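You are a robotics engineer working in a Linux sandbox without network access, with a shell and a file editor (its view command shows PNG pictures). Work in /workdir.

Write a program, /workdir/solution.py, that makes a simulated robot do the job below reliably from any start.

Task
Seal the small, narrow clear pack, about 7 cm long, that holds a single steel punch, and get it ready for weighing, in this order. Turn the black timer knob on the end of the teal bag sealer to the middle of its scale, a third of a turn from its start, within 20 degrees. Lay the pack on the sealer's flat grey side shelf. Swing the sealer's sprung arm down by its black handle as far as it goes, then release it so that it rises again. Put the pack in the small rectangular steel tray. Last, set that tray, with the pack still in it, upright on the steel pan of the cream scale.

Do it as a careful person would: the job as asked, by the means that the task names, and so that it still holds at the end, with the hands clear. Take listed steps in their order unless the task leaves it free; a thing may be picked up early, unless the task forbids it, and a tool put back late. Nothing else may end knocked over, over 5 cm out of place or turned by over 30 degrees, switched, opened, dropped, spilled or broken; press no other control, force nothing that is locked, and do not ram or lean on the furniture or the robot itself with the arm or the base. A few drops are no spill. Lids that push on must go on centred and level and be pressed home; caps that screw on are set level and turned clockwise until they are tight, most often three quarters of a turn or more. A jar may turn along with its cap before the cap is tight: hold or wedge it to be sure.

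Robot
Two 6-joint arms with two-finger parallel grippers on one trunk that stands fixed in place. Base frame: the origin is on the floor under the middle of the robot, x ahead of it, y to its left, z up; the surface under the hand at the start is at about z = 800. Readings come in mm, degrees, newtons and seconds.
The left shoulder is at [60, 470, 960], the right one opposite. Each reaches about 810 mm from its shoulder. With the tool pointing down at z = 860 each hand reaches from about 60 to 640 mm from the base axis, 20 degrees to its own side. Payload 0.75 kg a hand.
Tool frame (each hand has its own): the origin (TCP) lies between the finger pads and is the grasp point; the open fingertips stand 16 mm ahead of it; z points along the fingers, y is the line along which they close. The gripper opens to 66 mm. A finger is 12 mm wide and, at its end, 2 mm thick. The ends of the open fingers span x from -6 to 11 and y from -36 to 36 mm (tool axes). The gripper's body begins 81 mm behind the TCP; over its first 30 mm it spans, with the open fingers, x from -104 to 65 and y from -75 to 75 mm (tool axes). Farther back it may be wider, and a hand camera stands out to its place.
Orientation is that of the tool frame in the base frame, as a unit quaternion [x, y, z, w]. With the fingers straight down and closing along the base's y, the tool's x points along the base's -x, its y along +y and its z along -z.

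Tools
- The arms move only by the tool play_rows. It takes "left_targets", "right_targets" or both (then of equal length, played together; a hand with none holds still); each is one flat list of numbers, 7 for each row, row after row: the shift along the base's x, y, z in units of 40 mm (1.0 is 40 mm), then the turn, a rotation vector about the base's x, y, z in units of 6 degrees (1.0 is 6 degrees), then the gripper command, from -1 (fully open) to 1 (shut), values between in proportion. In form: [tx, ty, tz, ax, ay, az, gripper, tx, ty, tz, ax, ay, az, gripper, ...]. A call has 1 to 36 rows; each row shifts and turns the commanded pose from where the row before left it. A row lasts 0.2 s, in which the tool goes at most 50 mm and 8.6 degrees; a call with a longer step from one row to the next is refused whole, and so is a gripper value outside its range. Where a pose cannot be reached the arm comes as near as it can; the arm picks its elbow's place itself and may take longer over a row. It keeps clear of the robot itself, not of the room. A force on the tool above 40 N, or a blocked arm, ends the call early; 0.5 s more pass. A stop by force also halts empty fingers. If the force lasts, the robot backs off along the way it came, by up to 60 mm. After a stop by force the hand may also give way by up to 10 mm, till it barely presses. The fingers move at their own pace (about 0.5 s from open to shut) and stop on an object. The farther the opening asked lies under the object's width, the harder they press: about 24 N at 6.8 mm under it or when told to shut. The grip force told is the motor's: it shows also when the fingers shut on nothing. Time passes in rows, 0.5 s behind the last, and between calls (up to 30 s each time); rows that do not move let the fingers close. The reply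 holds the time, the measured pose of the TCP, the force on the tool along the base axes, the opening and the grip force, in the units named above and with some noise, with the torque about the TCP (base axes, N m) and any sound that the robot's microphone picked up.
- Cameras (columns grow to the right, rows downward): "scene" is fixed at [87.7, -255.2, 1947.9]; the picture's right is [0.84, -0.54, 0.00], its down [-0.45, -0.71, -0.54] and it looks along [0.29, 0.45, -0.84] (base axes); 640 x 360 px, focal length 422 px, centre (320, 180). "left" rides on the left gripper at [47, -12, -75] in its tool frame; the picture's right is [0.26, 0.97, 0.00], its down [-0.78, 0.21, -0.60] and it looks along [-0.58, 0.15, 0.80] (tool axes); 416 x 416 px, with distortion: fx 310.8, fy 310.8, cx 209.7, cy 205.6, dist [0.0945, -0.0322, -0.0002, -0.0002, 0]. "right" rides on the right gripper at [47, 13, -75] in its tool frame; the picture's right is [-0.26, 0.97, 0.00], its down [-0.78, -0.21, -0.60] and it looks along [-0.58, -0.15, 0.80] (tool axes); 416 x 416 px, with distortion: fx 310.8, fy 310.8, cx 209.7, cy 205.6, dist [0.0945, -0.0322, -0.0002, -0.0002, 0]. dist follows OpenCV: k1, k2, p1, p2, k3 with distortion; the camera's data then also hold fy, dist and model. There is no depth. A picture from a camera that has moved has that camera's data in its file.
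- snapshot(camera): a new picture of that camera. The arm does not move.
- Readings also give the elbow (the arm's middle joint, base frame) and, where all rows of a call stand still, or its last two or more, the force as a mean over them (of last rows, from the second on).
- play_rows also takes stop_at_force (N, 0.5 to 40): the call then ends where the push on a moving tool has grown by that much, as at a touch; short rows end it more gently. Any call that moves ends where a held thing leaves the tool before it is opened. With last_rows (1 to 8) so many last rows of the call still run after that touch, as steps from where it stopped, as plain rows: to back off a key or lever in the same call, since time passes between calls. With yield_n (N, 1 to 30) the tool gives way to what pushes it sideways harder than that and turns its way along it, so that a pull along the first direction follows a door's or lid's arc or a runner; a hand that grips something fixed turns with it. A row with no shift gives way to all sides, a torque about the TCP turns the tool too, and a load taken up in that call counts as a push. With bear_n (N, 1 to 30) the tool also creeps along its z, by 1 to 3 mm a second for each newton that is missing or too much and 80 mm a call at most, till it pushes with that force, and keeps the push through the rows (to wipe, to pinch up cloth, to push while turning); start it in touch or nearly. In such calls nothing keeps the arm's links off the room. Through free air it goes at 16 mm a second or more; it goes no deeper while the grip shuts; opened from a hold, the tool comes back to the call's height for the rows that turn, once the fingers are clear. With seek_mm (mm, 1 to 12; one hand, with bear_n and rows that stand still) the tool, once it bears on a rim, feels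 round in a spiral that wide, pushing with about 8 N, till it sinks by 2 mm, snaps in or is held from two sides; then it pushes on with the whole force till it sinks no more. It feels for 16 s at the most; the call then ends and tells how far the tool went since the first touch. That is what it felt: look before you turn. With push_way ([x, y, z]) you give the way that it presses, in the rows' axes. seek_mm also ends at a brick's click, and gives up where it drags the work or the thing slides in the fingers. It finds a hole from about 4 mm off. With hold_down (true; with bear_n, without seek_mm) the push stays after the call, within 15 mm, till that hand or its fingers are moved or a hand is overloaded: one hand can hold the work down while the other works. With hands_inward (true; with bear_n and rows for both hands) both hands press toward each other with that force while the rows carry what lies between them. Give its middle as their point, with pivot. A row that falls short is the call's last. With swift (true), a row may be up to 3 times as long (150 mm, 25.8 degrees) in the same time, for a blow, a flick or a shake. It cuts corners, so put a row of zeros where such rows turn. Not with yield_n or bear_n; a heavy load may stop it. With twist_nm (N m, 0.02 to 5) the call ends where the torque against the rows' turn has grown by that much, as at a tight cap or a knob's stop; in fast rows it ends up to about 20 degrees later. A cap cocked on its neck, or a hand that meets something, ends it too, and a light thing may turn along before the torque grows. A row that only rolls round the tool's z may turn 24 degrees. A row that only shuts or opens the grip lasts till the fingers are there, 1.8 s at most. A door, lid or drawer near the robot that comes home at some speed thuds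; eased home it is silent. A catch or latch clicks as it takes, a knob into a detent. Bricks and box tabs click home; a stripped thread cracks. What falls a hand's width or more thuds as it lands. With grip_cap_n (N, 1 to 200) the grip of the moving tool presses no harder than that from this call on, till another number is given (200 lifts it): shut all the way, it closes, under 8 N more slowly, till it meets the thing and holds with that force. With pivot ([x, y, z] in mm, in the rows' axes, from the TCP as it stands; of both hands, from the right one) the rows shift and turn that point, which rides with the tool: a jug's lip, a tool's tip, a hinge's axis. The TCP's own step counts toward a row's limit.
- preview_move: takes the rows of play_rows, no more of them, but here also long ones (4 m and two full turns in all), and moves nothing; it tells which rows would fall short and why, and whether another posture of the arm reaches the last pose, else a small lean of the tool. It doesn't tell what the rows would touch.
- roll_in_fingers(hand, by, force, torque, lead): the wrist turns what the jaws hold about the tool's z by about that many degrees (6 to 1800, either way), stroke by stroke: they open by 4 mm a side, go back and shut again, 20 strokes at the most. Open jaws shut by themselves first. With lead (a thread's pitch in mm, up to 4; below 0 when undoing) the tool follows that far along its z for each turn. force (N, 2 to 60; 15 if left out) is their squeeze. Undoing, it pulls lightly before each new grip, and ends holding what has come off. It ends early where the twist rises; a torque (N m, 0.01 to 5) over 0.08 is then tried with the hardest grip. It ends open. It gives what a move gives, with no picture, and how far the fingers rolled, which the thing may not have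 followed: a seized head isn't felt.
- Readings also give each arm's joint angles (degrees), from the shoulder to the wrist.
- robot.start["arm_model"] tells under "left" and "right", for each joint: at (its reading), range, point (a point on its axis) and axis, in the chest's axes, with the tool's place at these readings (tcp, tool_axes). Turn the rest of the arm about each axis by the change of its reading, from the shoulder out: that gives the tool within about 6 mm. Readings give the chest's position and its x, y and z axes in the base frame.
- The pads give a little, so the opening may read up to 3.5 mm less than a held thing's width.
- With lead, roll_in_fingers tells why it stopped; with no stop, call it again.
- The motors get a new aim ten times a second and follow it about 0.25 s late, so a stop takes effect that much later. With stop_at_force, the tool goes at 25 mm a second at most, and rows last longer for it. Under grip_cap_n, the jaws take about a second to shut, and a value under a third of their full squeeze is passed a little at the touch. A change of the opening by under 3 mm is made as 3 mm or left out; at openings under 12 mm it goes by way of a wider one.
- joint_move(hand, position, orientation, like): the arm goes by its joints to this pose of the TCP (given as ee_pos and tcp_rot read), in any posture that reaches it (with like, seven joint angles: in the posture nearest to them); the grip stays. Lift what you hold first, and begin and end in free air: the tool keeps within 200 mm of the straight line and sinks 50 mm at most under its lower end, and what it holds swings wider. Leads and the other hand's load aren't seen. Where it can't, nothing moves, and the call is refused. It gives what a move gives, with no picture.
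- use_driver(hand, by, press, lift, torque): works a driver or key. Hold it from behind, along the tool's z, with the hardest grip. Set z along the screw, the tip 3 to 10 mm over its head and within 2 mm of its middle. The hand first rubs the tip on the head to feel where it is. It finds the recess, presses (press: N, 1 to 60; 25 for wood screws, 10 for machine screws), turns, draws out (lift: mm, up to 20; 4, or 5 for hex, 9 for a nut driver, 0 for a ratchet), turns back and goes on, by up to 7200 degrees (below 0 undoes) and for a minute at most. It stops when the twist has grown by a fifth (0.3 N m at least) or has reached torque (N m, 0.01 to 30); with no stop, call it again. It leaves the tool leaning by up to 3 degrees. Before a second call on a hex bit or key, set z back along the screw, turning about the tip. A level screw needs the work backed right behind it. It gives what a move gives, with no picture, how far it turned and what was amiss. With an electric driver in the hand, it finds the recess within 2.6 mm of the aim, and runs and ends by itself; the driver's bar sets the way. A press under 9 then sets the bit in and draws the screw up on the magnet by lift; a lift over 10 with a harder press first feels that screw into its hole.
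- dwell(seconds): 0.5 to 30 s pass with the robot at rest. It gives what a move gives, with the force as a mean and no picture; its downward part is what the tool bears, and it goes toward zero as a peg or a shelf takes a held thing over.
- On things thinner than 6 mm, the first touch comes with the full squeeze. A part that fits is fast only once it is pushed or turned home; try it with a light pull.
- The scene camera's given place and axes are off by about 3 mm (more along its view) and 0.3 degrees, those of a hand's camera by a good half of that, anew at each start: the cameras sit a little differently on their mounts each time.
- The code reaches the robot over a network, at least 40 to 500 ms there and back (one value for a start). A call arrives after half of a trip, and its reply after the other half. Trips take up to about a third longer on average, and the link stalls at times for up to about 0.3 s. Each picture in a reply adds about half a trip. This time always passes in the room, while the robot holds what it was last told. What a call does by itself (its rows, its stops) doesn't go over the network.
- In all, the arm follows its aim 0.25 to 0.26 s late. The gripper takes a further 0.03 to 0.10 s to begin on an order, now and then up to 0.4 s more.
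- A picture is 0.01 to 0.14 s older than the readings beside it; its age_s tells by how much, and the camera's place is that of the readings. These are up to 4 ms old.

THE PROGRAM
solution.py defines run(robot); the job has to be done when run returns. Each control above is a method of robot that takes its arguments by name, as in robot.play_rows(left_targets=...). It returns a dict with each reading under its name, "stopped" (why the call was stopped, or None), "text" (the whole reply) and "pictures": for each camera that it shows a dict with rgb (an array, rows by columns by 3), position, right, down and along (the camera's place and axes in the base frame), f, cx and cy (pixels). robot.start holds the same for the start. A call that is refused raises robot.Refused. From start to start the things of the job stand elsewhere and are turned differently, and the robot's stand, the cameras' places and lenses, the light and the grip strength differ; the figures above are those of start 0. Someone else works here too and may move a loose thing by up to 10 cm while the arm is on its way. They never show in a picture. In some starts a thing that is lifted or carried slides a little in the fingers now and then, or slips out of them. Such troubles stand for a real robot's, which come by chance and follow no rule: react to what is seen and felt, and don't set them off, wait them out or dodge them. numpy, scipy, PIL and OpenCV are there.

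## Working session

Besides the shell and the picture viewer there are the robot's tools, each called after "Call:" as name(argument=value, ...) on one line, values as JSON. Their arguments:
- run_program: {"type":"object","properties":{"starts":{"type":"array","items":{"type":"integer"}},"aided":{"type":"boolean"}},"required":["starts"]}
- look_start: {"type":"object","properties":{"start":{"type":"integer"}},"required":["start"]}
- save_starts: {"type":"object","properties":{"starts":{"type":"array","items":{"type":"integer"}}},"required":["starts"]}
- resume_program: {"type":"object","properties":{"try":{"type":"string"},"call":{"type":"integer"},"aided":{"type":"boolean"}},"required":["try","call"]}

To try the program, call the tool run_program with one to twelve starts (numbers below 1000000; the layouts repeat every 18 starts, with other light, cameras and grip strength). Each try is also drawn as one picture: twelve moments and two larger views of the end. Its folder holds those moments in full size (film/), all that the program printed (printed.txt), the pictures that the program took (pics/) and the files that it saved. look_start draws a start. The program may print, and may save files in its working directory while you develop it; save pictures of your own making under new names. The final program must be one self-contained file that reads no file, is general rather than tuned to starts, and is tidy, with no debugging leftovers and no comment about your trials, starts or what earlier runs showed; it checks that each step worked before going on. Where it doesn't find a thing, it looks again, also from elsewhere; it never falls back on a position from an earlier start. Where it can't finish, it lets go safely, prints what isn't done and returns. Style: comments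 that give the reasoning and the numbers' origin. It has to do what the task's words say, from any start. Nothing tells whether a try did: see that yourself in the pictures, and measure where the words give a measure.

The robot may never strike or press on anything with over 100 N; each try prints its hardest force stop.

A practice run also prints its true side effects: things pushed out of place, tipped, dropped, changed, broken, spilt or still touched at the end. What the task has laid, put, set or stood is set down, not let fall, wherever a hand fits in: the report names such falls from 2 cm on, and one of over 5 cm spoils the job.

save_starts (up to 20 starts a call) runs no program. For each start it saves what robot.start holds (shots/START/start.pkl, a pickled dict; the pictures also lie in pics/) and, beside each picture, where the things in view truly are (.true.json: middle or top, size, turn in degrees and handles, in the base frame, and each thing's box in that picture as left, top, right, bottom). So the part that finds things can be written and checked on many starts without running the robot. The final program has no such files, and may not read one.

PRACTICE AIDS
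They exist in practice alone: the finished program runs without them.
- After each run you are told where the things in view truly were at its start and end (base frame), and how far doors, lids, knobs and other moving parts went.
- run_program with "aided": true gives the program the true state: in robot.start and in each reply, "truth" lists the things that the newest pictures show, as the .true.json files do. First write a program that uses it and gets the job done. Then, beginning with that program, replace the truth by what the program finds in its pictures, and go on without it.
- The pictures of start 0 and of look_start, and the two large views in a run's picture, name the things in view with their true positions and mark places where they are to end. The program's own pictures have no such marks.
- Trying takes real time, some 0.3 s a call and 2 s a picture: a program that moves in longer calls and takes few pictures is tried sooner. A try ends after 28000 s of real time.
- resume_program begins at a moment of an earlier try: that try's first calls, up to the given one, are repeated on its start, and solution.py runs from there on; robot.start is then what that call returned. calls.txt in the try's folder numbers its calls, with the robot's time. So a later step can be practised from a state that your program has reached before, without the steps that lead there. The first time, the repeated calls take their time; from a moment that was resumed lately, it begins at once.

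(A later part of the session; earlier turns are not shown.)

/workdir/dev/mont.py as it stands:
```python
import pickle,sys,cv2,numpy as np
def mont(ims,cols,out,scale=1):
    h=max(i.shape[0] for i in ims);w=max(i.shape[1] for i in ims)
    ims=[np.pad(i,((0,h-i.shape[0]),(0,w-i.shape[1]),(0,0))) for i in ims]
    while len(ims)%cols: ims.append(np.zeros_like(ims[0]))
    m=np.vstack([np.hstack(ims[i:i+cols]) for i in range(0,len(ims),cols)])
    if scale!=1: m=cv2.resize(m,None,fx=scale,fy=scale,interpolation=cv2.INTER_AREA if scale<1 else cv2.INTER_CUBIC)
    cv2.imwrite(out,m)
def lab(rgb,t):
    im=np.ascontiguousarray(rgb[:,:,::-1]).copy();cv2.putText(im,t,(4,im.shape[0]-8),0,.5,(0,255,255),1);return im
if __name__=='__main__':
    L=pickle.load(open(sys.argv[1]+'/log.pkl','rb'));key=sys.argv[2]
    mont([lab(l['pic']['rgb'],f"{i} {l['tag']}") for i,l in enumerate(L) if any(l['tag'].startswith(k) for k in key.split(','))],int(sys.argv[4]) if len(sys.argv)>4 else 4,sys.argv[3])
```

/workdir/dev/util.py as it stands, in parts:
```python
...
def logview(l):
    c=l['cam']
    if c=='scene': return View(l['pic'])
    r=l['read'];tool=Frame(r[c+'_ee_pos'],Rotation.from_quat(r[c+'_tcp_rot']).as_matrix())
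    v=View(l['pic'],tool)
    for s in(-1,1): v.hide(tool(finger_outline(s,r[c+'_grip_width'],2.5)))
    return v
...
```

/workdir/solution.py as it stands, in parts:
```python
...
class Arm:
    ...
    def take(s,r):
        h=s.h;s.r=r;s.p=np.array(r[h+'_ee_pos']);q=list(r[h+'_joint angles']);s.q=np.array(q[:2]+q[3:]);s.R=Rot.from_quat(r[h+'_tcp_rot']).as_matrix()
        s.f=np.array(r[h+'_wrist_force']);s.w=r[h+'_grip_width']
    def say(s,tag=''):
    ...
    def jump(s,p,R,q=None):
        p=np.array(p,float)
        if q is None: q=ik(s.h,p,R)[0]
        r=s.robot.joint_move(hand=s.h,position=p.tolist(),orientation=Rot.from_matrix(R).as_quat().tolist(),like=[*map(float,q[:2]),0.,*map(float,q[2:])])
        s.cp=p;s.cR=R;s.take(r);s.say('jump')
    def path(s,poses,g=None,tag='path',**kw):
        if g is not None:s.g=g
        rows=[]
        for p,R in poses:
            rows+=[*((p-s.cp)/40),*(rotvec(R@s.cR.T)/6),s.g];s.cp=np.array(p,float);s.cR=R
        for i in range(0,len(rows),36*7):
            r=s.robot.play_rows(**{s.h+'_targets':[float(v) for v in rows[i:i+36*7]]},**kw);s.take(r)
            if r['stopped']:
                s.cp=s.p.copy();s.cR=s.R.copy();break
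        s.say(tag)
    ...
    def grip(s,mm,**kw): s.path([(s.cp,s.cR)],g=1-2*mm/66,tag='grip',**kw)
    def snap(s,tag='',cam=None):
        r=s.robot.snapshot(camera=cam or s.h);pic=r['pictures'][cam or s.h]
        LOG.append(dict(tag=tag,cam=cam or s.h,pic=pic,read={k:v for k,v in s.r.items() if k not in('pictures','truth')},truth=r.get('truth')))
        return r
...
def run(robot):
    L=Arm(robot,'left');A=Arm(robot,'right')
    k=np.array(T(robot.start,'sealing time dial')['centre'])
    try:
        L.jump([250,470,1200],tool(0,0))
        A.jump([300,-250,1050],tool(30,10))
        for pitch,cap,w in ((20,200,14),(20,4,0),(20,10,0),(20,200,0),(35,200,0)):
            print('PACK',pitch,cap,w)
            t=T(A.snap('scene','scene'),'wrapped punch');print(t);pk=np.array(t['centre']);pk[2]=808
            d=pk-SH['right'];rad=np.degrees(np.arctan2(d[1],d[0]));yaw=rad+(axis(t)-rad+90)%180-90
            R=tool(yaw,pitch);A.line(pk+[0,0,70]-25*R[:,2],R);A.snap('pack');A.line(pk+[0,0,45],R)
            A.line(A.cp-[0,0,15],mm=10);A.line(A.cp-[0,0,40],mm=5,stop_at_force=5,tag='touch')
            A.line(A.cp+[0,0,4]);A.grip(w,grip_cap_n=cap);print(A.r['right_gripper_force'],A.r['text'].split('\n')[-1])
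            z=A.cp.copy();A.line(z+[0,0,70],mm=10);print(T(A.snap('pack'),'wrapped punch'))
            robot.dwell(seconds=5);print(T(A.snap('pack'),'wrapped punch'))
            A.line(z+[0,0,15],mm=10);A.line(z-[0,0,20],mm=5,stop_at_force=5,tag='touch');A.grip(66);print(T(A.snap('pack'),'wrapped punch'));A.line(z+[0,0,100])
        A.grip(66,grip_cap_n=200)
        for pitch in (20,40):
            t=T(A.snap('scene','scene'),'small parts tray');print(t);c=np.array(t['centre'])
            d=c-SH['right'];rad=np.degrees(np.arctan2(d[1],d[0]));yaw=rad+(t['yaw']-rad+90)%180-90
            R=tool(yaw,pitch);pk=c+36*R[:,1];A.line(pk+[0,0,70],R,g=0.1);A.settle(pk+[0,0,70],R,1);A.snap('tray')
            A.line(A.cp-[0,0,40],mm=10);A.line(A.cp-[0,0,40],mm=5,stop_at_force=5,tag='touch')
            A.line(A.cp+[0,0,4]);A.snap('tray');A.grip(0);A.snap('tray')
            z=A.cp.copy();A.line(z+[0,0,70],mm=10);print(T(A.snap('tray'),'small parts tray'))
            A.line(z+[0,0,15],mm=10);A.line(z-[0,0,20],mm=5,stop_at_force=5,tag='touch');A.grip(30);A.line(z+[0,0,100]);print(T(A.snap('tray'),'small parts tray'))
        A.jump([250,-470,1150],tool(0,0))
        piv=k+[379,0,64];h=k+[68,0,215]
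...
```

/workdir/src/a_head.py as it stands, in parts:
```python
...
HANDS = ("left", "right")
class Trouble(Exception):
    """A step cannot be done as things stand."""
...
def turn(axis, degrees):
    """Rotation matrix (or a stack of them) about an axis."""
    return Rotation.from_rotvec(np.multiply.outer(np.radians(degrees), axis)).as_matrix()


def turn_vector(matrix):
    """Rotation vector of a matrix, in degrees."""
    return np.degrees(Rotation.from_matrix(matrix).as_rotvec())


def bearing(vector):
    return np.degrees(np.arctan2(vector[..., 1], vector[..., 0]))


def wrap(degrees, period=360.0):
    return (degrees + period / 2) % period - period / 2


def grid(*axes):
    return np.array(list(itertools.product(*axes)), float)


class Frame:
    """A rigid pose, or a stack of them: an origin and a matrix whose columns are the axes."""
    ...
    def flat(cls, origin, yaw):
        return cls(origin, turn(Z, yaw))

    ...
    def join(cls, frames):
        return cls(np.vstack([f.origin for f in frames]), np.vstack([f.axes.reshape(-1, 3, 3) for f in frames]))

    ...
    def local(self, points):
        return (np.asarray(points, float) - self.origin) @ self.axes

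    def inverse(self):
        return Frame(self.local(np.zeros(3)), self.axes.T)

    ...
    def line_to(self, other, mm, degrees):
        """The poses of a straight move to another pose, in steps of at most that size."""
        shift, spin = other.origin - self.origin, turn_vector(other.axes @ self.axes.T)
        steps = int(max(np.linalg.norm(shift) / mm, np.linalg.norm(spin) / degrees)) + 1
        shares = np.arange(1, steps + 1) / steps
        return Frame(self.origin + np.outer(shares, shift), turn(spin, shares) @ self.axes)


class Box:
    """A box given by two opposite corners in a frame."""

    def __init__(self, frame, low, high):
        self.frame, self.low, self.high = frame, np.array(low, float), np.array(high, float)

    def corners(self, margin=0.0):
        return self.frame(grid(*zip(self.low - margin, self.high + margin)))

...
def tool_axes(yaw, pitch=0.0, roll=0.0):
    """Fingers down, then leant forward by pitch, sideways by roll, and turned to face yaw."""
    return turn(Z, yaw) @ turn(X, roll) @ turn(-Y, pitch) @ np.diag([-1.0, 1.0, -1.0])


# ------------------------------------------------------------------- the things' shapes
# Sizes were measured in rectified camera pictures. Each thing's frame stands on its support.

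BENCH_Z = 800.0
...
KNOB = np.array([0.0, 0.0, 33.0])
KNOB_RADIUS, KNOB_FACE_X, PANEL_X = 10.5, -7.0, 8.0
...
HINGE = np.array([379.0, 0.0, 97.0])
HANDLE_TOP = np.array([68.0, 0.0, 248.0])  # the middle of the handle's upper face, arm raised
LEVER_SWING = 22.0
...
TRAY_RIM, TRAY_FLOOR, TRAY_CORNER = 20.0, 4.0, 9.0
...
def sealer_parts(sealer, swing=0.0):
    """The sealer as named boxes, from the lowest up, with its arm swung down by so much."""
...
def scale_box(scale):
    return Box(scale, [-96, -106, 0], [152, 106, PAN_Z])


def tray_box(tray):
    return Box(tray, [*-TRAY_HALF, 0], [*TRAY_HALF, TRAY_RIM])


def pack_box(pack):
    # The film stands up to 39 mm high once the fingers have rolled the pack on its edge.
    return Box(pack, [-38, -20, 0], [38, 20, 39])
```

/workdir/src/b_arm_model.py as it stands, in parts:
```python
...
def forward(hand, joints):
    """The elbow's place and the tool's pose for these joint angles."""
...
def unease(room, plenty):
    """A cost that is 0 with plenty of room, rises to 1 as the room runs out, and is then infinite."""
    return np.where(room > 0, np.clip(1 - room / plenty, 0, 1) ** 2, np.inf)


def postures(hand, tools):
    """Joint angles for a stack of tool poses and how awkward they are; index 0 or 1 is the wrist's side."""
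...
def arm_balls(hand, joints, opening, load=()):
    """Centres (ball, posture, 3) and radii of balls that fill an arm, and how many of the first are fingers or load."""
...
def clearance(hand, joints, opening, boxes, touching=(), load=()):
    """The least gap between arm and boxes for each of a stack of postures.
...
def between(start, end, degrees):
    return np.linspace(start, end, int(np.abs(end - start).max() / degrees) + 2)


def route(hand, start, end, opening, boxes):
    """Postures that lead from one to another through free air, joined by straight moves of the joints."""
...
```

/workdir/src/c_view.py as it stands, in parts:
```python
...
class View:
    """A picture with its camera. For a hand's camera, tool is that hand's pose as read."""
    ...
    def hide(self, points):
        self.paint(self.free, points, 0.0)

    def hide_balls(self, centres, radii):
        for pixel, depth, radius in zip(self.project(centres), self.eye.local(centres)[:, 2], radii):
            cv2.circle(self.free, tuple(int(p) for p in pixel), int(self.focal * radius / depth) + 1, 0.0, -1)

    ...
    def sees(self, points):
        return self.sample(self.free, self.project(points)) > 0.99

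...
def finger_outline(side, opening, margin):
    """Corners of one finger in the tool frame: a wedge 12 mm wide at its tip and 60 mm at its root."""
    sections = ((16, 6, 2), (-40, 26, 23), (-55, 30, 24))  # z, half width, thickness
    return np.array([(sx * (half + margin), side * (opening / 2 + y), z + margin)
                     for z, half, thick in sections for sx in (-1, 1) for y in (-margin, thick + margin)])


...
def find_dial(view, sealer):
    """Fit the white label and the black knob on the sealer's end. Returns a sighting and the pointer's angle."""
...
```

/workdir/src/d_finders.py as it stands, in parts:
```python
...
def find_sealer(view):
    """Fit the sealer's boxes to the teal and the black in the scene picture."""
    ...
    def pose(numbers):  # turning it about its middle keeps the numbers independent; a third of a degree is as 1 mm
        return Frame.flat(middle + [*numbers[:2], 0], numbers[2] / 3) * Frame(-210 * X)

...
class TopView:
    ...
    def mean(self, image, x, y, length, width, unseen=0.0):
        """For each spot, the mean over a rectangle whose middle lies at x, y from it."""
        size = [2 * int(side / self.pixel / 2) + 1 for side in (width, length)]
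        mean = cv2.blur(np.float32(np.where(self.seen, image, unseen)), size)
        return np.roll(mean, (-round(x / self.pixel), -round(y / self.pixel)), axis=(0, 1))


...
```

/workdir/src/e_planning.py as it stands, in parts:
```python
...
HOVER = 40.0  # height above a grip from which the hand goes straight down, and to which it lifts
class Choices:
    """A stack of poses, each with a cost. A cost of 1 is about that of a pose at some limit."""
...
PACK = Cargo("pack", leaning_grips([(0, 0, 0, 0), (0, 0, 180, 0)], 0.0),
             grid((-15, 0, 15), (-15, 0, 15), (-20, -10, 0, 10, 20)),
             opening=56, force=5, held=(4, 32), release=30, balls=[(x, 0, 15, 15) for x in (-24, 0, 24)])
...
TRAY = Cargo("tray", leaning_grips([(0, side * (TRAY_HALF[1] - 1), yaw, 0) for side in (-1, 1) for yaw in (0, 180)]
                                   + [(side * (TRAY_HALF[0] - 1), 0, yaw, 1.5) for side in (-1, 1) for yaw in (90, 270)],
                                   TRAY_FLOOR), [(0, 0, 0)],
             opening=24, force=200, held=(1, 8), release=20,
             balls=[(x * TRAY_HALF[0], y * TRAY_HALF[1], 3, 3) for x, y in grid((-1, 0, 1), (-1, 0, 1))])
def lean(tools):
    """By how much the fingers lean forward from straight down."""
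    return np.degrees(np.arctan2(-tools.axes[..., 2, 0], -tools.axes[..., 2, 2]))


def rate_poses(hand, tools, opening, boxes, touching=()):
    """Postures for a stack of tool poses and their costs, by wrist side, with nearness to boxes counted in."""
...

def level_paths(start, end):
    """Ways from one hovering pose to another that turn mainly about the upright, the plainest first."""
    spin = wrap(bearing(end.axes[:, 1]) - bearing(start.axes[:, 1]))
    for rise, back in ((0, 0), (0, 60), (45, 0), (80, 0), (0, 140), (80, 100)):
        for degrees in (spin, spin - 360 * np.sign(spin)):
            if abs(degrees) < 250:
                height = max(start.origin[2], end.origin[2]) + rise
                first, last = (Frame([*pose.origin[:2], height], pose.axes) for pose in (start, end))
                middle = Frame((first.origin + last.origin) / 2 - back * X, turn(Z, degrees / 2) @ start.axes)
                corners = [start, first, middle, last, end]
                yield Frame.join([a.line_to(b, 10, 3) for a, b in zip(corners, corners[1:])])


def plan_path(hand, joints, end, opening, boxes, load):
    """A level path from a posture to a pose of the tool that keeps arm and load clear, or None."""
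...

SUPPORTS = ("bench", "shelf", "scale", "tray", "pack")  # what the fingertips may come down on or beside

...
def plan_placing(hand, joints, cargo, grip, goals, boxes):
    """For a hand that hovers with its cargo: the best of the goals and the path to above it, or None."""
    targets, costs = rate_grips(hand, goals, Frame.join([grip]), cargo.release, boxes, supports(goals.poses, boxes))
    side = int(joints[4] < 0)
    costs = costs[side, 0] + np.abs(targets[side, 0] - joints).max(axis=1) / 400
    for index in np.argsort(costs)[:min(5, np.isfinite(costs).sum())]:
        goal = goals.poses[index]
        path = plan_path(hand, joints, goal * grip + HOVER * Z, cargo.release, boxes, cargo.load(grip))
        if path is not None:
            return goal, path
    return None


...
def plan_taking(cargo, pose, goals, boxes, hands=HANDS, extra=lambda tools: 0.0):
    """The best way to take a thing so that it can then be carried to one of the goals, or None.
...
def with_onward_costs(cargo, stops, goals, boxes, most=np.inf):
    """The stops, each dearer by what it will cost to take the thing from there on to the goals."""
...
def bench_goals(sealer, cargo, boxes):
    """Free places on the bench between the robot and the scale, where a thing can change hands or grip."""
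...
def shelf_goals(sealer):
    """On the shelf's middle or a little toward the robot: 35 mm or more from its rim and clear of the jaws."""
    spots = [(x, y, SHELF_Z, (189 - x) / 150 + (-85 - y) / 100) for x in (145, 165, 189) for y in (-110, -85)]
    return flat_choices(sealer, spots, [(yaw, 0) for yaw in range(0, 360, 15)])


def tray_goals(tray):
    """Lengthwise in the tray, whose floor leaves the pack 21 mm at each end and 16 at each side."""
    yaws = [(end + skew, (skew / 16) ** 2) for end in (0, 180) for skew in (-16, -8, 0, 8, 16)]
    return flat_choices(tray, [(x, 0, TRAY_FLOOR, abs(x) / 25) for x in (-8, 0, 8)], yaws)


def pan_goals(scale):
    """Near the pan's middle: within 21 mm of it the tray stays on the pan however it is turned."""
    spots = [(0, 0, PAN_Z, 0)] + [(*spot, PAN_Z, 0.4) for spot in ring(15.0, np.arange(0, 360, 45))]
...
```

```bash
cd /workdir && python3 - <<'E'
s=open('/workdir/src/e_planning.py').read()
a=s.index('def level_paths');b=s.index('SUPPORTS =')
s=s[:a]+'''def level_ways(start, end):
    """Corners of ways between two hovering poses that turn mainly about the upright, the plainest first."""
    spin = wrap(bearing(end.axes[:, 1]) - bearing(start.axes[:, 1]))
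    for rise, back in ((0, 0), (0, 60), (45, 0), (80, 0), (0, 140), (80, 100)):
        for degrees in (spin, spin - 360 * np.sign(spin)):
            if abs(degrees) < 250:
                height = max(start.origin[2], end.origin[2]) + rise
                first, last = (Frame([*pose.origin[:2], height], pose.axes) for pose in (start, end))
                yield [first, Frame((first.origin + last.origin) / 2 - back * X, turn(Z, degrees / 2) @ start.axes), last, end]


def plan_way(hand, joints, end, opening, boxes, load):
    """Corners of a level way from a posture to a pose of the tool that keeps arm and load clear, or None."""
    start = forward(hand, joints)[1]
    need = min(12.0, clearance(hand, joints[None], opening, boxes, load=load)[0] - 3)
    for corners in level_ways(start, end):
        along = follow(hand, joints, start.through(corners, 10, 3))
        if along is not None and clearance(hand, along, opening, boxes, load=load).min() > need:
            return corners
    return None


'''+s[b:]
s=s.replace('''        path = plan_path(hand, joints, goal * grip + HOVER * Z, cargo.release, boxes, cargo.load(grip))
        if path is not None:
            return goal, path''','''        corners = plan_way(hand, joints, goal * grip + HOVER * Z, cargo.release, boxes, cargo.load(grip))
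        if corners:
            return goal, corners''').replace("and the path to above it","and the way to above it")
s+='''

def knob_tool(sealer, pitch, twist, back):
    """The tool with its pads on the knob, turned with it by twist, then drawn back along the fingers."""
    # The knob is too low for a level hand. With the pads' middle 6 mm in front of the knob's, the leaning
    # fingers cover most of it and stay 4 mm off the panel.
    return sealer * Frame(KNOB - 6 * X, turn(X, twist) @ tool_axes(0, pitch)) * Frame(-(8 + back) * Z)


def plan_knob(sealer, boxes):
    """Hand, wrist side, pitch and middle twist with which strokes of 60 degrees come easiest."""
    options = []
    for hand, pitch, middle in itertools.product(HANDS, (40, 45, 50, 55), (-15, -8, 0, 8, 15)):
        tools = Frame.join([knob_tool(sealer, pitch, middle + twist, back) for back, twist in
                            [(back, twist) for back in (0, 30) for twist in range(-30, 31, 10)] + [(70, 0)]])
        joints, costs = rate_poses(hand, tools, 44, boxes, ("knob", "body", "bench"))
        spread = np.ptp(joints, axis=1).max(axis=1)  # large where the wrist would have to go round its stop
        costs = costs.max(axis=1) + (spread / 150) ** 4 + abs(middle) / 30 + abs(pitch - 50) / 20
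        options += [(costs[side], hand, side, pitch, middle) for side in (0, 1)]
    cost, *choice = min(options)
    if cost > 20:
        raise Trouble("no hand reaches the knob")
    return choice


def handle_tool(sealer, axes, swing):
    """The tool with its shut fingertips on top of the handle, when that is swung down by so much."""
    return Frame(sealer(HINGE + turn(-Y, swing) @ (HANDLE_TOP - HINGE)) - 16 * axes[:, 2], axes)


def plan_lever(sealer, boxes):
    """Hand, posture above the handle and tool axes with which the sealer's arm is easiest to press."""
    yaw, pitch = grid(range(-90, 91, 15), (0, 10, 20, 30)).T
    axes, options = tool_axes(sealer.yaw + yaw, pitch), []
    for hand in HANDS:
        rated = [rate_poses(hand, Frame.join([handle_tool(sealer, a, swing) for a in axes]), 0,
                            {**boxes, **sealer_parts(sealer, max(swing, 0))}, ("handle", "lever", "jaw", "body"))
                 for swing in (-9, 0, 8, 16, LEVER_SWING)]
        joints, costs = (np.array(part) for part in zip(*rated))
        costs = costs.max(axis=0) + np.ptp(joints, axis=0).max(axis=2) / 100 + (pitch / 40) ** 2 + np.abs(yaw) / 200
        side, best = np.unravel_index(costs.argmin(), costs.shape)
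        options.append((costs[side, best], hand, joints[0, side, best], axes[best]))
    cost, *choice = min(options)
    if np.isinf(cost):
        raise Trouble("no hand reaches the handle")
    return choice
'''
open('/workdir/src/e_planning.py','w').write(s)
s=open('/workdir/src/a_head.py').read()
s=s.replace('''        return Frame(self.origin + np.outer(shares, shift), turn(spin, shares) @ self.axes)
''','''        return Frame(self.origin + np.outer(shares, shift), turn(spin, shares) @ self.axes)

    def through(self, corners, mm, degrees):
        return Frame.join([a.line_to(b, mm, degrees) for a, b in zip([self, *corners], corners)])

    def distance(self, other):
        return np.linalg.norm(other.origin - self.origin)

    def angle(self, other):
        return np.linalg.norm(turn_vector(other.axes @ self.axes.T))
''')
open('/workdir/src/a_head.py','w').write(s)
E
cat > src/f_arm.py <<'E'


# ----------------------------------------------------------------------------- the arms

class Arm:
    """One arm. Its joints stick and sag by a centimetre or two, so every move starts from the pose as read."""

    def __init__(self, robot, hand):
        self.robot, self.hand = robot, hand
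        self.opening = WIDE_OPEN  # as commanded
        self.cargo = self.grip = None  # what it holds, and the tool's pose in that thing's frame
        self.read(robot.start)
        self.mount = self.pose.inverse() * View(robot.start["pictures"][hand]).eye

    def read(self, reply):
        self.pose = Frame(reply[f"{self.hand}_ee_pos"], Rotation.from_quat(reply[f"{self.hand}_tcp_rot"]).as_matrix())
        self.joints = np.delete(reply[f"{self.hand}_joint angles"], 2) * JOINT_SIGNS[self.hand]  # the third is a dummy
        self.width = reply[f"{self.hand}_grip_width"]
        self.stopped = reply.get("stopped")

    @property
    def side(self):
        return int(self.joints[4] < 0)

    @property
    def load(self):
        return self.cargo.load(self.grip) if self.cargo else ()

    def holds(self, cargo):
        return cargo.held[0] < self.width < cargo.held[1]

    def play(self, *corners, mm=20, degrees=6, **options):
        """Move in straight lines through poses, by at most so much a row."""
        poses = Frame.join([self.pose, self.pose.through(corners, mm, degrees)])
        turns = turn_vector(poses.axes[1:] @ poses.axes[:-1].swapaxes(1, 2))
        rows = np.c_[np.diff(poses.origin, axis=0) / 40, turns / 6, np.full(len(turns), 1 - 2 * self.opening / WIDE_OPEN)]
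        for first in range(0, len(rows), 36):
            self.read(self.robot.play_rows(**{f"{self.hand}_targets": rows[first:first + 36].ravel().tolist()}, **options))
            if self.cargo and (not self.holds(self.cargo) or "left the" in (self.stopped or "")):
                name, self.cargo = self.cargo.name, None
                raise Trouble(f"the {name} slipped out of the fingers")
            if self.stopped:
                if "stop_at_force" in options:
                    return
                raise Trouble(f"the {self.hand} arm was {self.stopped}")

    def reach(self, goal, within=5.0, mm=20):
        """Move straight to a pose, making up for the lag on the way and at the end."""
        for stop in self.pose.line_to(goal, 130, 45):
            self.play(stop, mm=mm)
        for _ in range(3):
            if self.pose.distance(goal) < within and self.pose.angle(goal) < 1 + within / 2:
                break
            self.play(goal)
        if self.pose.distance(goal) > 20:
            raise Trouble(f"the {self.hand} hand does not get where it should")

    def go(self, joints, boxes):
        """Take up a posture by a free way. Short legs keep the robot's own planner on that way."""
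        corners = [self.joints, *route(self.hand, self.joints, joints, self.opening, boxes)]
        for start, end in zip(corners, corners[1:]):
            for posture in between(start, end, 75)[1:]:
                tool = forward(self.hand, posture)[1]
                self.read(self.robot.joint_move(
                    hand=self.hand, position=tool.origin.tolist(), orientation=Rotation.from_matrix(tool.axes).as_quat().tolist(),
                    like=np.insert(posture * JOINT_SIGNS[self.hand], 2, 0).tolist()))
                if self.stopped:
                    raise Trouble(f"the {self.hand} arm was {self.stopped}")

    def open(self, opening):
        self.cargo = None
        if abs(opening - self.opening) > 1:
            self.opening = opening
            self.play(self.pose, grip_cap_n=200)

    def shut(self, force):
        self.opening = 0.0
        for _ in range(4):  # a light grip shuts slowly
            before = self.width
            self.play(self.pose, grip_cap_n=force)
            if before - self.width < 1:
                break

    def press_on(self, way, most, give):
        """Go on a way by small steps until the hand stays behind by give; returns by how much, or None after most.

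        The force reading is mostly friction, but a hand that is under way follows each further step in
        full until it meets something. From then on each mm that it stays behind is about 1.7 N.
        """
        origin, behind = self.pose.origin, [0.0, 0.0]
        while (self.pose.origin - origin) @ way < most:
            before = self.pose.origin
            self.play(self.pose + 4 * way)
            behind.append(4 - (self.pose.origin - before) @ way)
            if sum(behind[-3:]) > give and behind[-1] > 2:
                return sum(behind[-3:])
        return None

    def lower(self, tool, level):
        """Come down from above a pose until the fingertips, or what they hold, rest on a level."""
        tips = tool(grid((-6, 6), (-self.width / 2, self.width / 2), (16,)))
        tool = tool + (level - tips[:, 2].min()) * Z
        for height in (28, 20, 13):  # heights read up to 9 mm wrong
            if self.pose.origin[2] > tool.origin[2] + height + 2:
                self.play(tool + height * Z, mm=8, stop_at_force=20)
        pressed = self.press_on(-Z, self.pose.origin[2] - tool.origin[2] + 16, 3.5)
        if pressed is None:
            raise Trouble(f"the {self.hand} hand met nothing where it came down")
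        self.play(self.pose + (pressed + 1) * Z)
        return self.pose.origin[2] - tool.origin[2]

    def masked(self, view, tool):
        """Mark where fingers and load hide the room from the hand's camera."""
        view.tool = tool
        for side in (-1, 1):
            view.hide(tool(finger_outline(side, self.width, 2.5)))
        if self.cargo:
            view.hide(tool(self.grip.local(grid((-48, 48), (-16, 16), (-3, 34)))))
        return view

    def view(self):
        view = View(self.robot.snapshot(camera=self.hand)["pictures"][self.hand])
        return self.masked(view, view.eye * self.mount.inverse())

    def vantages(self, points, axes, distance, boxes):
        """Poses with one of these tool axes from which the camera sees points well, the best first, with postures."""
        view = View(self.robot.start["pictures"][self.hand])
        self.masked(view, view.eye * self.mount.inverse())
        centre = points.mean(axis=0)
        spots = grid(range(-80, 21, 20), range(-60, 61, 20), distance * np.array([1, 1.25, 1.6, 2.1]))  # of centre, tool frame
        which, spot = np.indices((len(axes.costs), len(spots))).reshape(2, -1)
        tools = Frame(centre, axes.poses.axes[which]) * Frame(-spots[spot])
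        seen = view.sees(view.tool((points - tools.origin[:, None]) @ tools.axes)).mean(axis=1)
        ray = centre + np.linspace(0.25, 1, 6)[:, None, None] * (tools(self.mount.origin) - centre)
        blocked = np.any([box.distance(ray) < 8 for name, box in boxes.items() if name not in ("bench", "pack", "tray")], axis=(0, 1))
        joints, costs = postures(self.hand, tools)
        costs += axes.costs[which] + 8 * (1 - seen) + 4 * blocked + 1.5 * np.linalg.norm(spots[spot], axis=1) / distance
        if self.cargo:
            costs[1 - self.side] = np.inf
        side, index = np.unravel_index(np.argsort(costs, axis=None)[:min(1500, np.isfinite(costs).sum())], costs.shape)
        if not len(index):
            return []
        joints = joints[side, index]
        gap = clearance(self.hand, joints, self.width, boxes, load=self.load)
        costs = costs[side, index] + 2 * unease(gap - 14, 16) + np.abs(joints - self.joints).max(axis=1) / 300
        return [(tools[index[i]], joints[i]) for i in np.argsort(costs)[:8] if np.isfinite(costs[i])]
E
cat > src/g_job.py <<'E'


# ------------------------------------------------------------------------------ the job

PARKED = np.array([0.0, -19, 91, 0, 108, 0])  # high, and outside the scene camera's view of the work
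WORK_MIDDLE, WORK_RADIUS = np.array([470.0, 0.0, BENCH_Z]), 380.0  # all of the bench that the hands reach between them


class Job:
    def __init__(self, robot):
        self.robot = robot
        self.arms = {hand: Arm(robot, hand) for hand in HANDS}
        self.sealer = self.scale = self.tray = self.pack = None

    def boxes(self, *without):
        boxes = dict(FURNITURE, **(sealer_parts(self.sealer) if self.sealer is not None else {}))
        for name, shape in (("scale", scale_box), ("tray", tray_box), ("pack", pack_box)):
            if getattr(self, name) is not None:
                boxes[name] = shape(getattr(self, name))
        return {name: box for name, box in boxes.items() if name not in without}

    def park(self, *but):
        for arm in self.arms.values():
            if arm not in but and np.abs(arm.joints - PARKED).max() > 6:
                arm.go(PARKED, self.boxes())

    def arm(self, hand):
        """The arm that is to work next, with the other one out of its way."""
        self.park(self.arms[hand])
        return self.arms[hand]

    # ---- looking

    def scene(self):
        view = View(self.robot.snapshot(camera="scene")["pictures"]["scene"])
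        for arm in self.arms.values():
            centres, radii, _ = arm_balls(arm.hand, arm.joints[None], arm.width, arm.load)
            view.hide_balls(centres[:, 0], radii + 10)
        view.hide(FURNITURE["deck"].corners(10))
        return view

    def aim_camera(self, arm, points, distance, like):
        """Bring a hand's camera to see points from about so far beyond the fingertips, facing as like does."""
        facing = bearing(like.axes[:, 1]) - 90
        if arm.cargo:  # it must stay level
            turns = np.array([0, -20, 20, -45, 45])
            axes = Choices(Frame([0, 0, 0], turn(Z, turns) @ like.axes), np.abs(turns) / 40)
        else:  # from steeply above, a wrong height misleads least
            turns, pitch = grid((0, -20, 20, -45, 45, -90, 90, 180), (5, 20, 35, 45)).T
            axes = Choices(Frame([0, 0, 0], tool_axes(facing + turns, pitch)),
                           np.abs(turns) / 40 + np.abs(pitch - 20) / 30 + np.abs(pitch - lean(like)) / 60)
            arm.open(WIDE_OPEN)
        boxes = self.boxes(arm.cargo and arm.cargo.name)
        for tool, joints in arm.vantages(points, axes, distance, boxes):
            if not arm.cargo:
                arm.go(joints, boxes)
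                return arm.view()
            corners = plan_way(arm.hand, arm.joints, tool, arm.width, boxes, arm.load)
            if corners:
                self.follow(arm, corners)
                return arm.view()
        raise Trouble(f"the {arm.hand} hand cannot get a view")

    # ---- carrying

    @staticmethod
    def follow(arm, corners):
        for corner in corners:
            if arm.pose.distance(corner) > 6 or arm.pose.angle(corner) > 4:
                arm.reach(corner, 8)

    def plan(self, cargo, goals, hands=HANDS, like=None):
        def extra(tools):
            costs = np.zeros(len(tools))
            if like is not None:  # a grip like the one that the hand has looked from
                costs += np.linalg.norm(turn_vector(tools.axes @ like.axes.T), axis=1) / 90
            if cargo is TRAY and self.pack is not None:  # the wall that leaves the inner finger most room
                costs += 2 * np.clip(1 - (pack_box(self.pack).distance(tools([0, 0, 14]))) / 20, 0, 2) ** 2
            return costs

        boxes = self.boxes("pack", cargo.name)
        return plan_taking(cargo, getattr(self, cargo.name), goals, boxes, hands, extra)

    def take(self, cargo, goals):
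        """Look closely at a thing, grip it so that it can be brought to the goals, and lift it.

        Returns the arm and the goals; where no grip will do for them, these are places to change grip.
        """
        for _ in range(4):
            aims, plan = goals, self.plan(cargo, goals)
            if plan is None:
                boxes = self.boxes("pack", cargo.name)
                aims = with_onward_costs(cargo, bench_goals(self.sealer, cargo, boxes), goals, boxes)
                plan = self.plan(cargo, aims)
            if plan is None:
                raise Trouble(f"no hand can get at the {cargo.name}")
            arm, believed = self.arm(plan.hand), getattr(self, cargo.name)
            (self.watch_pack if cargo is PACK else self.watch_tray)(arm, plan.tool)
            if getattr(self, cargo.name).distance(believed) < 35:
                plan = self.plan(cargo, aims, [arm.hand], plan.tool)
                if plan:
                    break
        else:
            raise Trouble(f"the {cargo.name} is not where a hand can take it")

        arm.go(plan.joints, self.boxes(*{"pack"} & {cargo.name}))
        arm.open(cargo.opening)
        arm.reach(plan.tool + HOVER * Z, 3)
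        early = arm.lower(plan.tool, getattr(self, cargo.name).origin[2] + TRAY_FLOOR * (cargo is TRAY))
        if early > 13:
            raise Trouble(f"a finger came down on the {cargo.name}")
        arm.shut(cargo.force)
        if not arm.holds(cargo):
            raise Trouble(f"the fingers missed the {cargo.name}")
        arm.cargo, arm.grip = cargo, plan.grip
        arm.reach(plan.tool + (HOVER + early) * Z, 6, mm=10)
        return arm, aims

    def put(self, arm, goals):
        """Carry what an arm holds to the best of the goals, set it down and lift the hand off."""
        cargo = arm.cargo
        placing = plan_placing(arm.hand, arm.joints, cargo, arm.grip, goals, self.boxes("pack", cargo.name))
        if placing is None:
            raise Trouble(f"there is no way to carry the {cargo.name}")
        goal, corners = placing
        self.follow(arm, corners)
        arm.reach(corners[-1], 3)
        arm.lower(goal * arm.grip, goal.origin[2] + TRAY_FLOOR * (cargo is TRAY))
        if cargo is TRAY and self.pack is not None:
            self.pack = goal * self.tray.inverse() * self.pack
        setattr(self, cargo.name, goal)
        arm.open(cargo.release)
        arm.reach(arm.pose + (HOVER + 10) * Z, 8, mm=10)

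    # ---- the steps

    def set_timer(self):
        hand, side, pitch, middle = plan_knob(self.sealer, self.boxes())
        arm = self.arm(hand)
        arm.open(WIDE_OPEN)
        arm.go(postures(hand, Frame.join([knob_tool(self.sealer, pitch, middle, 70)]))[0][side, 0], self.boxes())
        sealer, _ = self.read_dial(arm, self.sealer)
        for _ in range(6):
            arm.reach(knob_tool(sealer, pitch, middle, 35))
            arm.open(WIDE_OPEN)
            sealer, pointer = self.read_dial(arm, sealer)
            if abs(pointer) < 8:  # the middle of the scale is straight up; the pointer is read to about 4 degrees
                arm.reach(knob_tool(sealer, pitch, middle, 70), 10)
                return
            twists = middle + np.linspace(-0.5, 0.5, 11) * np.clip(-1.03 * pointer, -64, 64)  # the wrist lags a little
            arm.open(44)
            for back, within in ((22, 3), (9, 2), (0, 1.5)):
                arm.reach(knob_tool(sealer, pitch, twists[0], back), within, mm=8)
            arm.shut(20)
            if abs(arm.width - 2 * KNOB_RADIUS) < 6:
                # The fingers have centred the hand on the knob; the turn goes on from there.
                held = sealer + (arm.pose.origin - knob_tool(sealer, pitch, twists[0], 0).origin)
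                arm.play(*[knob_tool(held, pitch, twist, 0) for twist in twists[1:]], degrees=4)
            arm.open(44)
            arm.reach(arm.pose * Frame(-25 * Z), 8)
        raise Trouble("the knob does not come to the middle")

    def swing_lever(self):
        hand, joints, axes = plan_lever(self.sealer, self.boxes())
        arm = self.arm(hand)
        arm.go(joints, self.boxes())
        self.look_at_handle(arm)
        arm.shut(10)

        def arc(start, end):
            return [handle_tool(self.sealer, axes, swing) for swing in np.linspace(start, end, 6)[1:]]

        arm.reach(handle_tool(self.sealer, axes, -5), 2)
        for start, end in ((-5, 3), (3, 11), (11, 16), (16, 18)):
            arm.play(*arc(start, end), mm=8)
        # A clear 7 mm of staying behind tells the stop from the spring.
        bottom = handle_tool(self.sealer, axes, LEVER_SWING).origin[2]
        pressed = arm.press_on(-Z, arm.pose.origin[2] - bottom + 16, 7)
        depth = arm.pose.origin[2] - bottom
        arm.play(*arc(LEVER_SWING, 0), mm=10)  # going up with it keeps it from springing
        arm.reach(handle_tool(self.sealer, axes, -9), 8)
        self.park()
        if pressed is None or depth > 12:
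            raise Trouble("the sealer's arm did not go down to its stop")
E
cat > dev/aided.py <<'E'

import pickle,traceback,time
np.set_printoptions(suppress=True,precision=1,linewidth=250)
LOG=[]
class Spy:
    def __init__(s,r): s.r=r;s.start=r.start;s.Refused=r.Refused;s.last=r.start;s.truth={t['name']:t for t in r.start.get('truth',[])};s.tag='';s.n=0
    def __getattr__(s,name):
        def f(**kw):
            r=getattr(s.r,name)(**kw);s.n+=1
            for t in r.get('truth') or []: s.truth[t['name']]=t
            if name=='snapshot':
                c=kw['camera'];LOG.append(dict(tag=s.tag,cam=c,pic=r['pictures'][c],read={k:v for k,v in s.last.items() if k not in('pictures','truth')},truth=list(s.truth.values()),info=dict(INFO)));print(s.n,'snap',len(LOG)-1,c,s.tag);return r
            h=kw.get('hand') or ('left' if 'left_targets' in kw else 'right')
            d=np.array(r[h+'_ee_pos'])-s.last[h+'_ee_pos'];s.last=r
            c=np.reshape(kw[h+'_targets'],(-1,7))[:,:3].sum(0)*40 if name=='play_rows' else np.array(kw['position'])-r[h+'_ee_pos'] if 'position' in kw else ''
            import sys;fr=sys._getframe(1);who=[]
            while fr and len(who)<3:
                if fr.f_code.co_name not in('play','<listcomp>'): who.append(fr.f_code.co_name)
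                fr=fr.f_back
            print(f"{s.n} {r['clock']:.1f} {h[0]} {name[:4]} {'<'.join(who[:2])}",np.array(r[h+'_ee_pos']),'cmd',c,'got',d,'f',np.array(r[h+'_wrist_force']).round(),'w',r[h+'_grip_width'],np.delete(r[h+'_joint angles'],2).round() if name=='joint_move' else '',(r['stopped'] or '')[:200],*[l for l in r['text'].split('\n') if 'hear' in l or 'short' in l or 'reach' in l])
            return r
        return f
INFO={}
def packpose(t):
    if 'yaw' in t: return Frame.flat(t['centre'],t['yaw']+82)
    c=np.array(t['corners'])[:,:2];c=c-c.mean(0);return Frame.flat(t['centre'],bearing(np.linalg.svd(c)[2][0]))
class Aided(Job):
    def T(s,n): return s.robot.truth[n]
    def true_pack(s):
        p=packpose(s.T('wrapped punch'));z=p.origin[2]
        lv=875 if z>860 and abs(s.sealer.local(p.origin)[1]+90)<80 else 874 if z>860 else 804 if tray_box(s.true_tray()).distance(p.origin)<5 else 800
        return Frame.flat([*p.origin[:2],lv],p.yaw)
    def true_tray(s):
        t=s.T('small parts tray');return Frame.flat([*t['centre'][:2],870 if t['centre'][2]>860 else 800],t['yaw'])
    def snapscene(s,tag):
        s.robot.tag=tag;return s.scene()
    def note(s,tag,arm):
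        s.robot.tag=tag;INFO.clear();INFO.update({n:(getattr(s,n).origin.copy(),getattr(s,n).yaw) for n in('sealer','scale','tray','pack') if getattr(s,n) is not None})
        if arm.cargo: INFO['grip']=(arm.cargo.name,arm.grip.origin.copy(),arm.grip.axes.copy())
    def read_dial(s,arm,sealer):
        s.note('dial',arm);seen,a=find_dial(arm.view(),sealer)
        print('DIAL',seen.pose.origin+KNOB-s.T('sealing time dial')['centre'],seen.tilt,round(seen.support,2),a,'true',s.T('sealing time dial')['now']-120)
        return seen.pose,a
    def look_at_handle(s,arm):
        s.note('handle',arm);arm.view()
    def watch_pack(s,arm,like,ds=(110,55)):
        for d in ds:
            s.note(f'pack{d}',arm);s.aim_camera(arm,s.pack(grid((-45,0,45),(-25,25),(8,))),d,like);s.pack=s.true_pack()
    def watch_tray(s,arm,like):
        s.note('trayheld' if arm.cargo else 'tray',arm);s.aim_camera(arm,s.tray(grid((-70,0,70),(-45,45),(20,))),80,like);s.tray=s.true_tray()
        if not arm.cargo: s.pack=s.true_pack()
def run(robot):
    robot=Spy(robot);j=Aided(robot)
    _shut=Arm.shut
    def shut(a,f):
        if f in(5,200): j.note('down%d'%f,a);a.view()
        _shut(a,f)
    Arm.shut=shut
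    try:
        j.park();v=j.snapscene('survey');j.sealer=find_sealer(v);j.scale=j.sealer+[283,-299,0];j.tray=j.true_tray();j.pack=j.true_pack()
        print('sealer',j.sealer.origin,j.sealer.yaw)
        j.set_timer();j.park();j.sealer=find_sealer(j.snapscene('survey'));print('sealer',j.sealer.origin,j.sealer.yaw)
        g=with_onward_costs(PACK,shelf_goals(j.sealer),tray_goals(j.tray),j.boxes('pack'),6)
        arm,aims=j.take(PACK,g);j.put(arm,aims);j.watch_pack(arm,arm.pose,(70,));j.park();j.snapscene('onshelf');print('PACK',j.sealer.local(j.pack.origin))
        j.swing_lever();j.snapscene('afterlever');j.pack=j.true_pack();j.tray=j.true_tray()
        arm,aims=j.take(PACK,tray_goals(j.tray));like=plan_placing(arm.hand,arm.joints,PACK,arm.grip,aims,j.boxes('pack'))[0]*arm.grip
        j.watch_tray(arm,like);j.put(arm,tray_goals(j.tray));j.park();j.snapscene('intray');j.pack=j.true_pack();j.tray=j.true_tray();print('PACK',j.tray.local(j.pack.origin))
        arm,aims=j.take(TRAY,pan_goals(j.scale));j.snapscene('traylifted');print(j.T('small parts tray'));j.put(arm,aims);j.watch_tray(arm,arm.pose);j.park();j.snapscene('end')
        print('TRAY',j.scale.local(j.tray.origin),'PACK',j.tray.local(j.pack.origin))
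    except Exception: print(traceback.format_exc())
    finally: pickle.dump(LOG,open('log.pkl','wb'))
E
cat src/*.py dev/aided.py > solution.py
cat > dev/t.py <<'E'
import sys,time;sys.path.insert(0,'/workdir/dev')
from util import *
for k in ((371,400),(371,200),(321,200),(321,150),(371,100),(321,250),(321,350)):
    k=Frame([*k,800]);B={**FURNITURE,**sealer_parts(k),'scale':scale_box(k+[283,-299,0])}
    h,side,pitch,mid=plan_knob(k,B);j,c=rate_poses(h,Frame.join([knob_tool(k,pitch,mid+t,b) for t,b in((-30,0),(0,0),(30,0),(0,70))]),44,B,('knob','body','bench'))
    print(k.origin,h,side,pitch,mid,j[side].round().tolist(),c[side],clearance(h,j[side],44,B,('knob','body','bench')))
    print('   route',[r.round().tolist() for r in route(h,PARKED,j[side,3],66,B)])
    h,j2,ax=plan_lever(k,B);print('   lever',h,j2,lean(Frame([0,0,0],ax)),bearing(ax[:,1])-90,[r.round().tolist() for r in route(h,PARKED,j2,66,B)])
E
python3 dev/t.py
```

```text
[371. 400. 800.] left 1 50 0 [[-1.0, 9.0, 163.0, 24.0, -49.0, -41.0], [-26.0, 4.0, 160.0, -34.0, -36.0, 12.0], [-43.0, 13.0, 153.0, -76.0, -51.0, 54.0], [-37.0, -21.0, 167.0, -72.0, -29.0, 43.0]] [0.4 0.1 0.1 0.4] [18.4 32.1 18.4 49.2]
   route [[0.0, -29.0, 91.0, 0.0, 108.0, 0.0], [-37.0, -21.0, 167.0, -72.0, -29.0, 43.0]]
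   lever left [ -9.8  11.9  64.7   0.  103.4  -9.8] -0.0 0.0 [[-10.0, 12.0, 65.0, 0.0, 103.0, -10.0]]
[371. 200. 800.] left 1 50 0 [[-54.0, 17.0, 143.0, -43.0, -40.0, -20.0], [-62.0, 19.0, 130.0, -91.0, -42.0, 42.0], [-67.0, 28.0, 117.0, -110.0, -62.0, 77.0], [-71.0, 8.0, 134.0, -105.0, -49.0, 51.0]] [0.1 0.  0.1 0. ] [18.4 32.1 18.4 49.2]
   route [[-71.0, -7.0, 99.0, -105.0, -49.0, 51.0], [-71.0, 8.0, 134.0, -105.0, -49.0, 51.0]]
   lever left [-35.1  21.7  50.6   3.5  98.2 -19.3] 9.999999999999998 -15.0 [[-35.0, 22.0, 51.0, 3.0, 98.0, -19.0]]
[321. 200. 800.] left 1 45 0 [[-61.0, 12.0, 148.0, -49.0, -37.0, -20.0], [-68.0, 15.0, 134.0, -103.0, -42.0, 46.0], [-73.0, 26.0, 118.0, -120.0, -65.0, 79.0], [-78.0, 4.0, 135.0, -117.0, -51.0, 56.0]] [0.2 0.  0.2 0. ] [16.4 22.5 16.4 57.7]
   route [[-78.0, -11.0, 100.0, -117.0, -51.0, 56.0], [-78.0, 4.0, 135.0, -117.0, -51.0, 56.0]]
   lever left [-40.2  13.   63.8   6.5  95.5 -39.2] 9.999999999999998 0.0 [[-40.0, 13.0, 64.0, 6.0, 96.0, -39.0]]
[321. 150. 800.] left 1 45 0 [[-66.0, 16.0, 139.0, -60.0, -36.0, -11.0], [-71.0, 20.0, 123.0, -110.0, -45.0, 52.0], [-75.0, 32.0, 107.0, -124.0, -69.0, 84.0], [-80.0, 11.0, 125.0, -120.0, -54.0, 59.0]] [0.2 0.  0.2 0. ] [16.4 22.5 16.4 57.7]
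   route [[-80.0, -14.0, 125.0, -120.0, -54.0, 59.0], [-80.0, 11.0, 125.0, -120.0, -54.0, 59.0]]
   lever left [-45.1  21.5  51.    7.2 100.4 -43.4] 9.999999999999998 0.0 [[-45.0, 21.0, 51.0, 7.0, 100.0, -43.0]]
[371. 100. 800.] left 1 50 0 [[-64.0, 25.0, 124.0, -66.0, -37.0, -3.0], [-69.0, 29.0, 109.0, -107.0, -48.0, 56.0], [-72.0, 40.0, 92.0, -119.0, -71.0, 88.0], [-76.0, 21.0, 112.0, -114.0, -55.0, 59.0]] [0.1 0.  0.1 0. ] [18.4 32.1 18.4 49.2]
   route [[-76.0, -4.0, 112.0, -114.0, -55.0, 59.0], [-76.0, 21.0, 112.0, -114.0, -55.0, 59.0]]
   lever left [-48.5  20.9  57.   16.5  77.  -33.7] 29.999999999999996 -15.0 [[-49.0, 21.0, 57.0, 16.0, 77.0, -34.0]]
[321. 250. 800.] left 1 45 0 [[-54.0, 8.0, 156.0, -35.0, -39.0, -28.0], [-64.0, 9.0, 143.0, -94.0, -40.0, 40.0], [-70.0, 21.0, 129.0, -116.0, -61.0, 74.0], [-75.0, -4.0, 145.0, -114.0, -48.0, 54.0]] [0.2 0.  0.2 0. ] [16.4 22.5 16.4 57.7]
   route [[-75.0, -19.0, 110.0, -114.0, -48.0, 54.0], [-75.0, -4.0, 145.0, -114.0, -48.0, 54.0]]
   lever left [-31.7  13.4  62.6   0.  104.1 -31.7] -0.0 0.0 [[-32.0, 13.0, 63.0, 0.0, 104.0, -32.0]]
[321. 350. 800.] left 1 45 8 [[-31.0, -1.0, 167.0, -14.0, -36.0, -26.0], [-52.0, 2.0, 157.0, -83.0, -39.0, 42.0], [-63.0, 16.0, 145.0, -106.0, -60.0, 70.0], [-68.0, -16.0, 158.0, -113.0, -49.0, 63.0]] [0.6 0.1 0.3 0. ] [18.2 21.1 14.8 55.2]
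   route [[-68.0, -26.0, 158.0, -113.0, -49.0, 63.0], [-68.0, -16.0, 158.0, -113.0, -49.0, 63.0]]
   lever left [-18.6   4.1  75.2   0.  100.7 -18.6] -0.0 0.0 [[-19.0, 4.0, 75.0, 0.0, 101.0, -19.0]]
```

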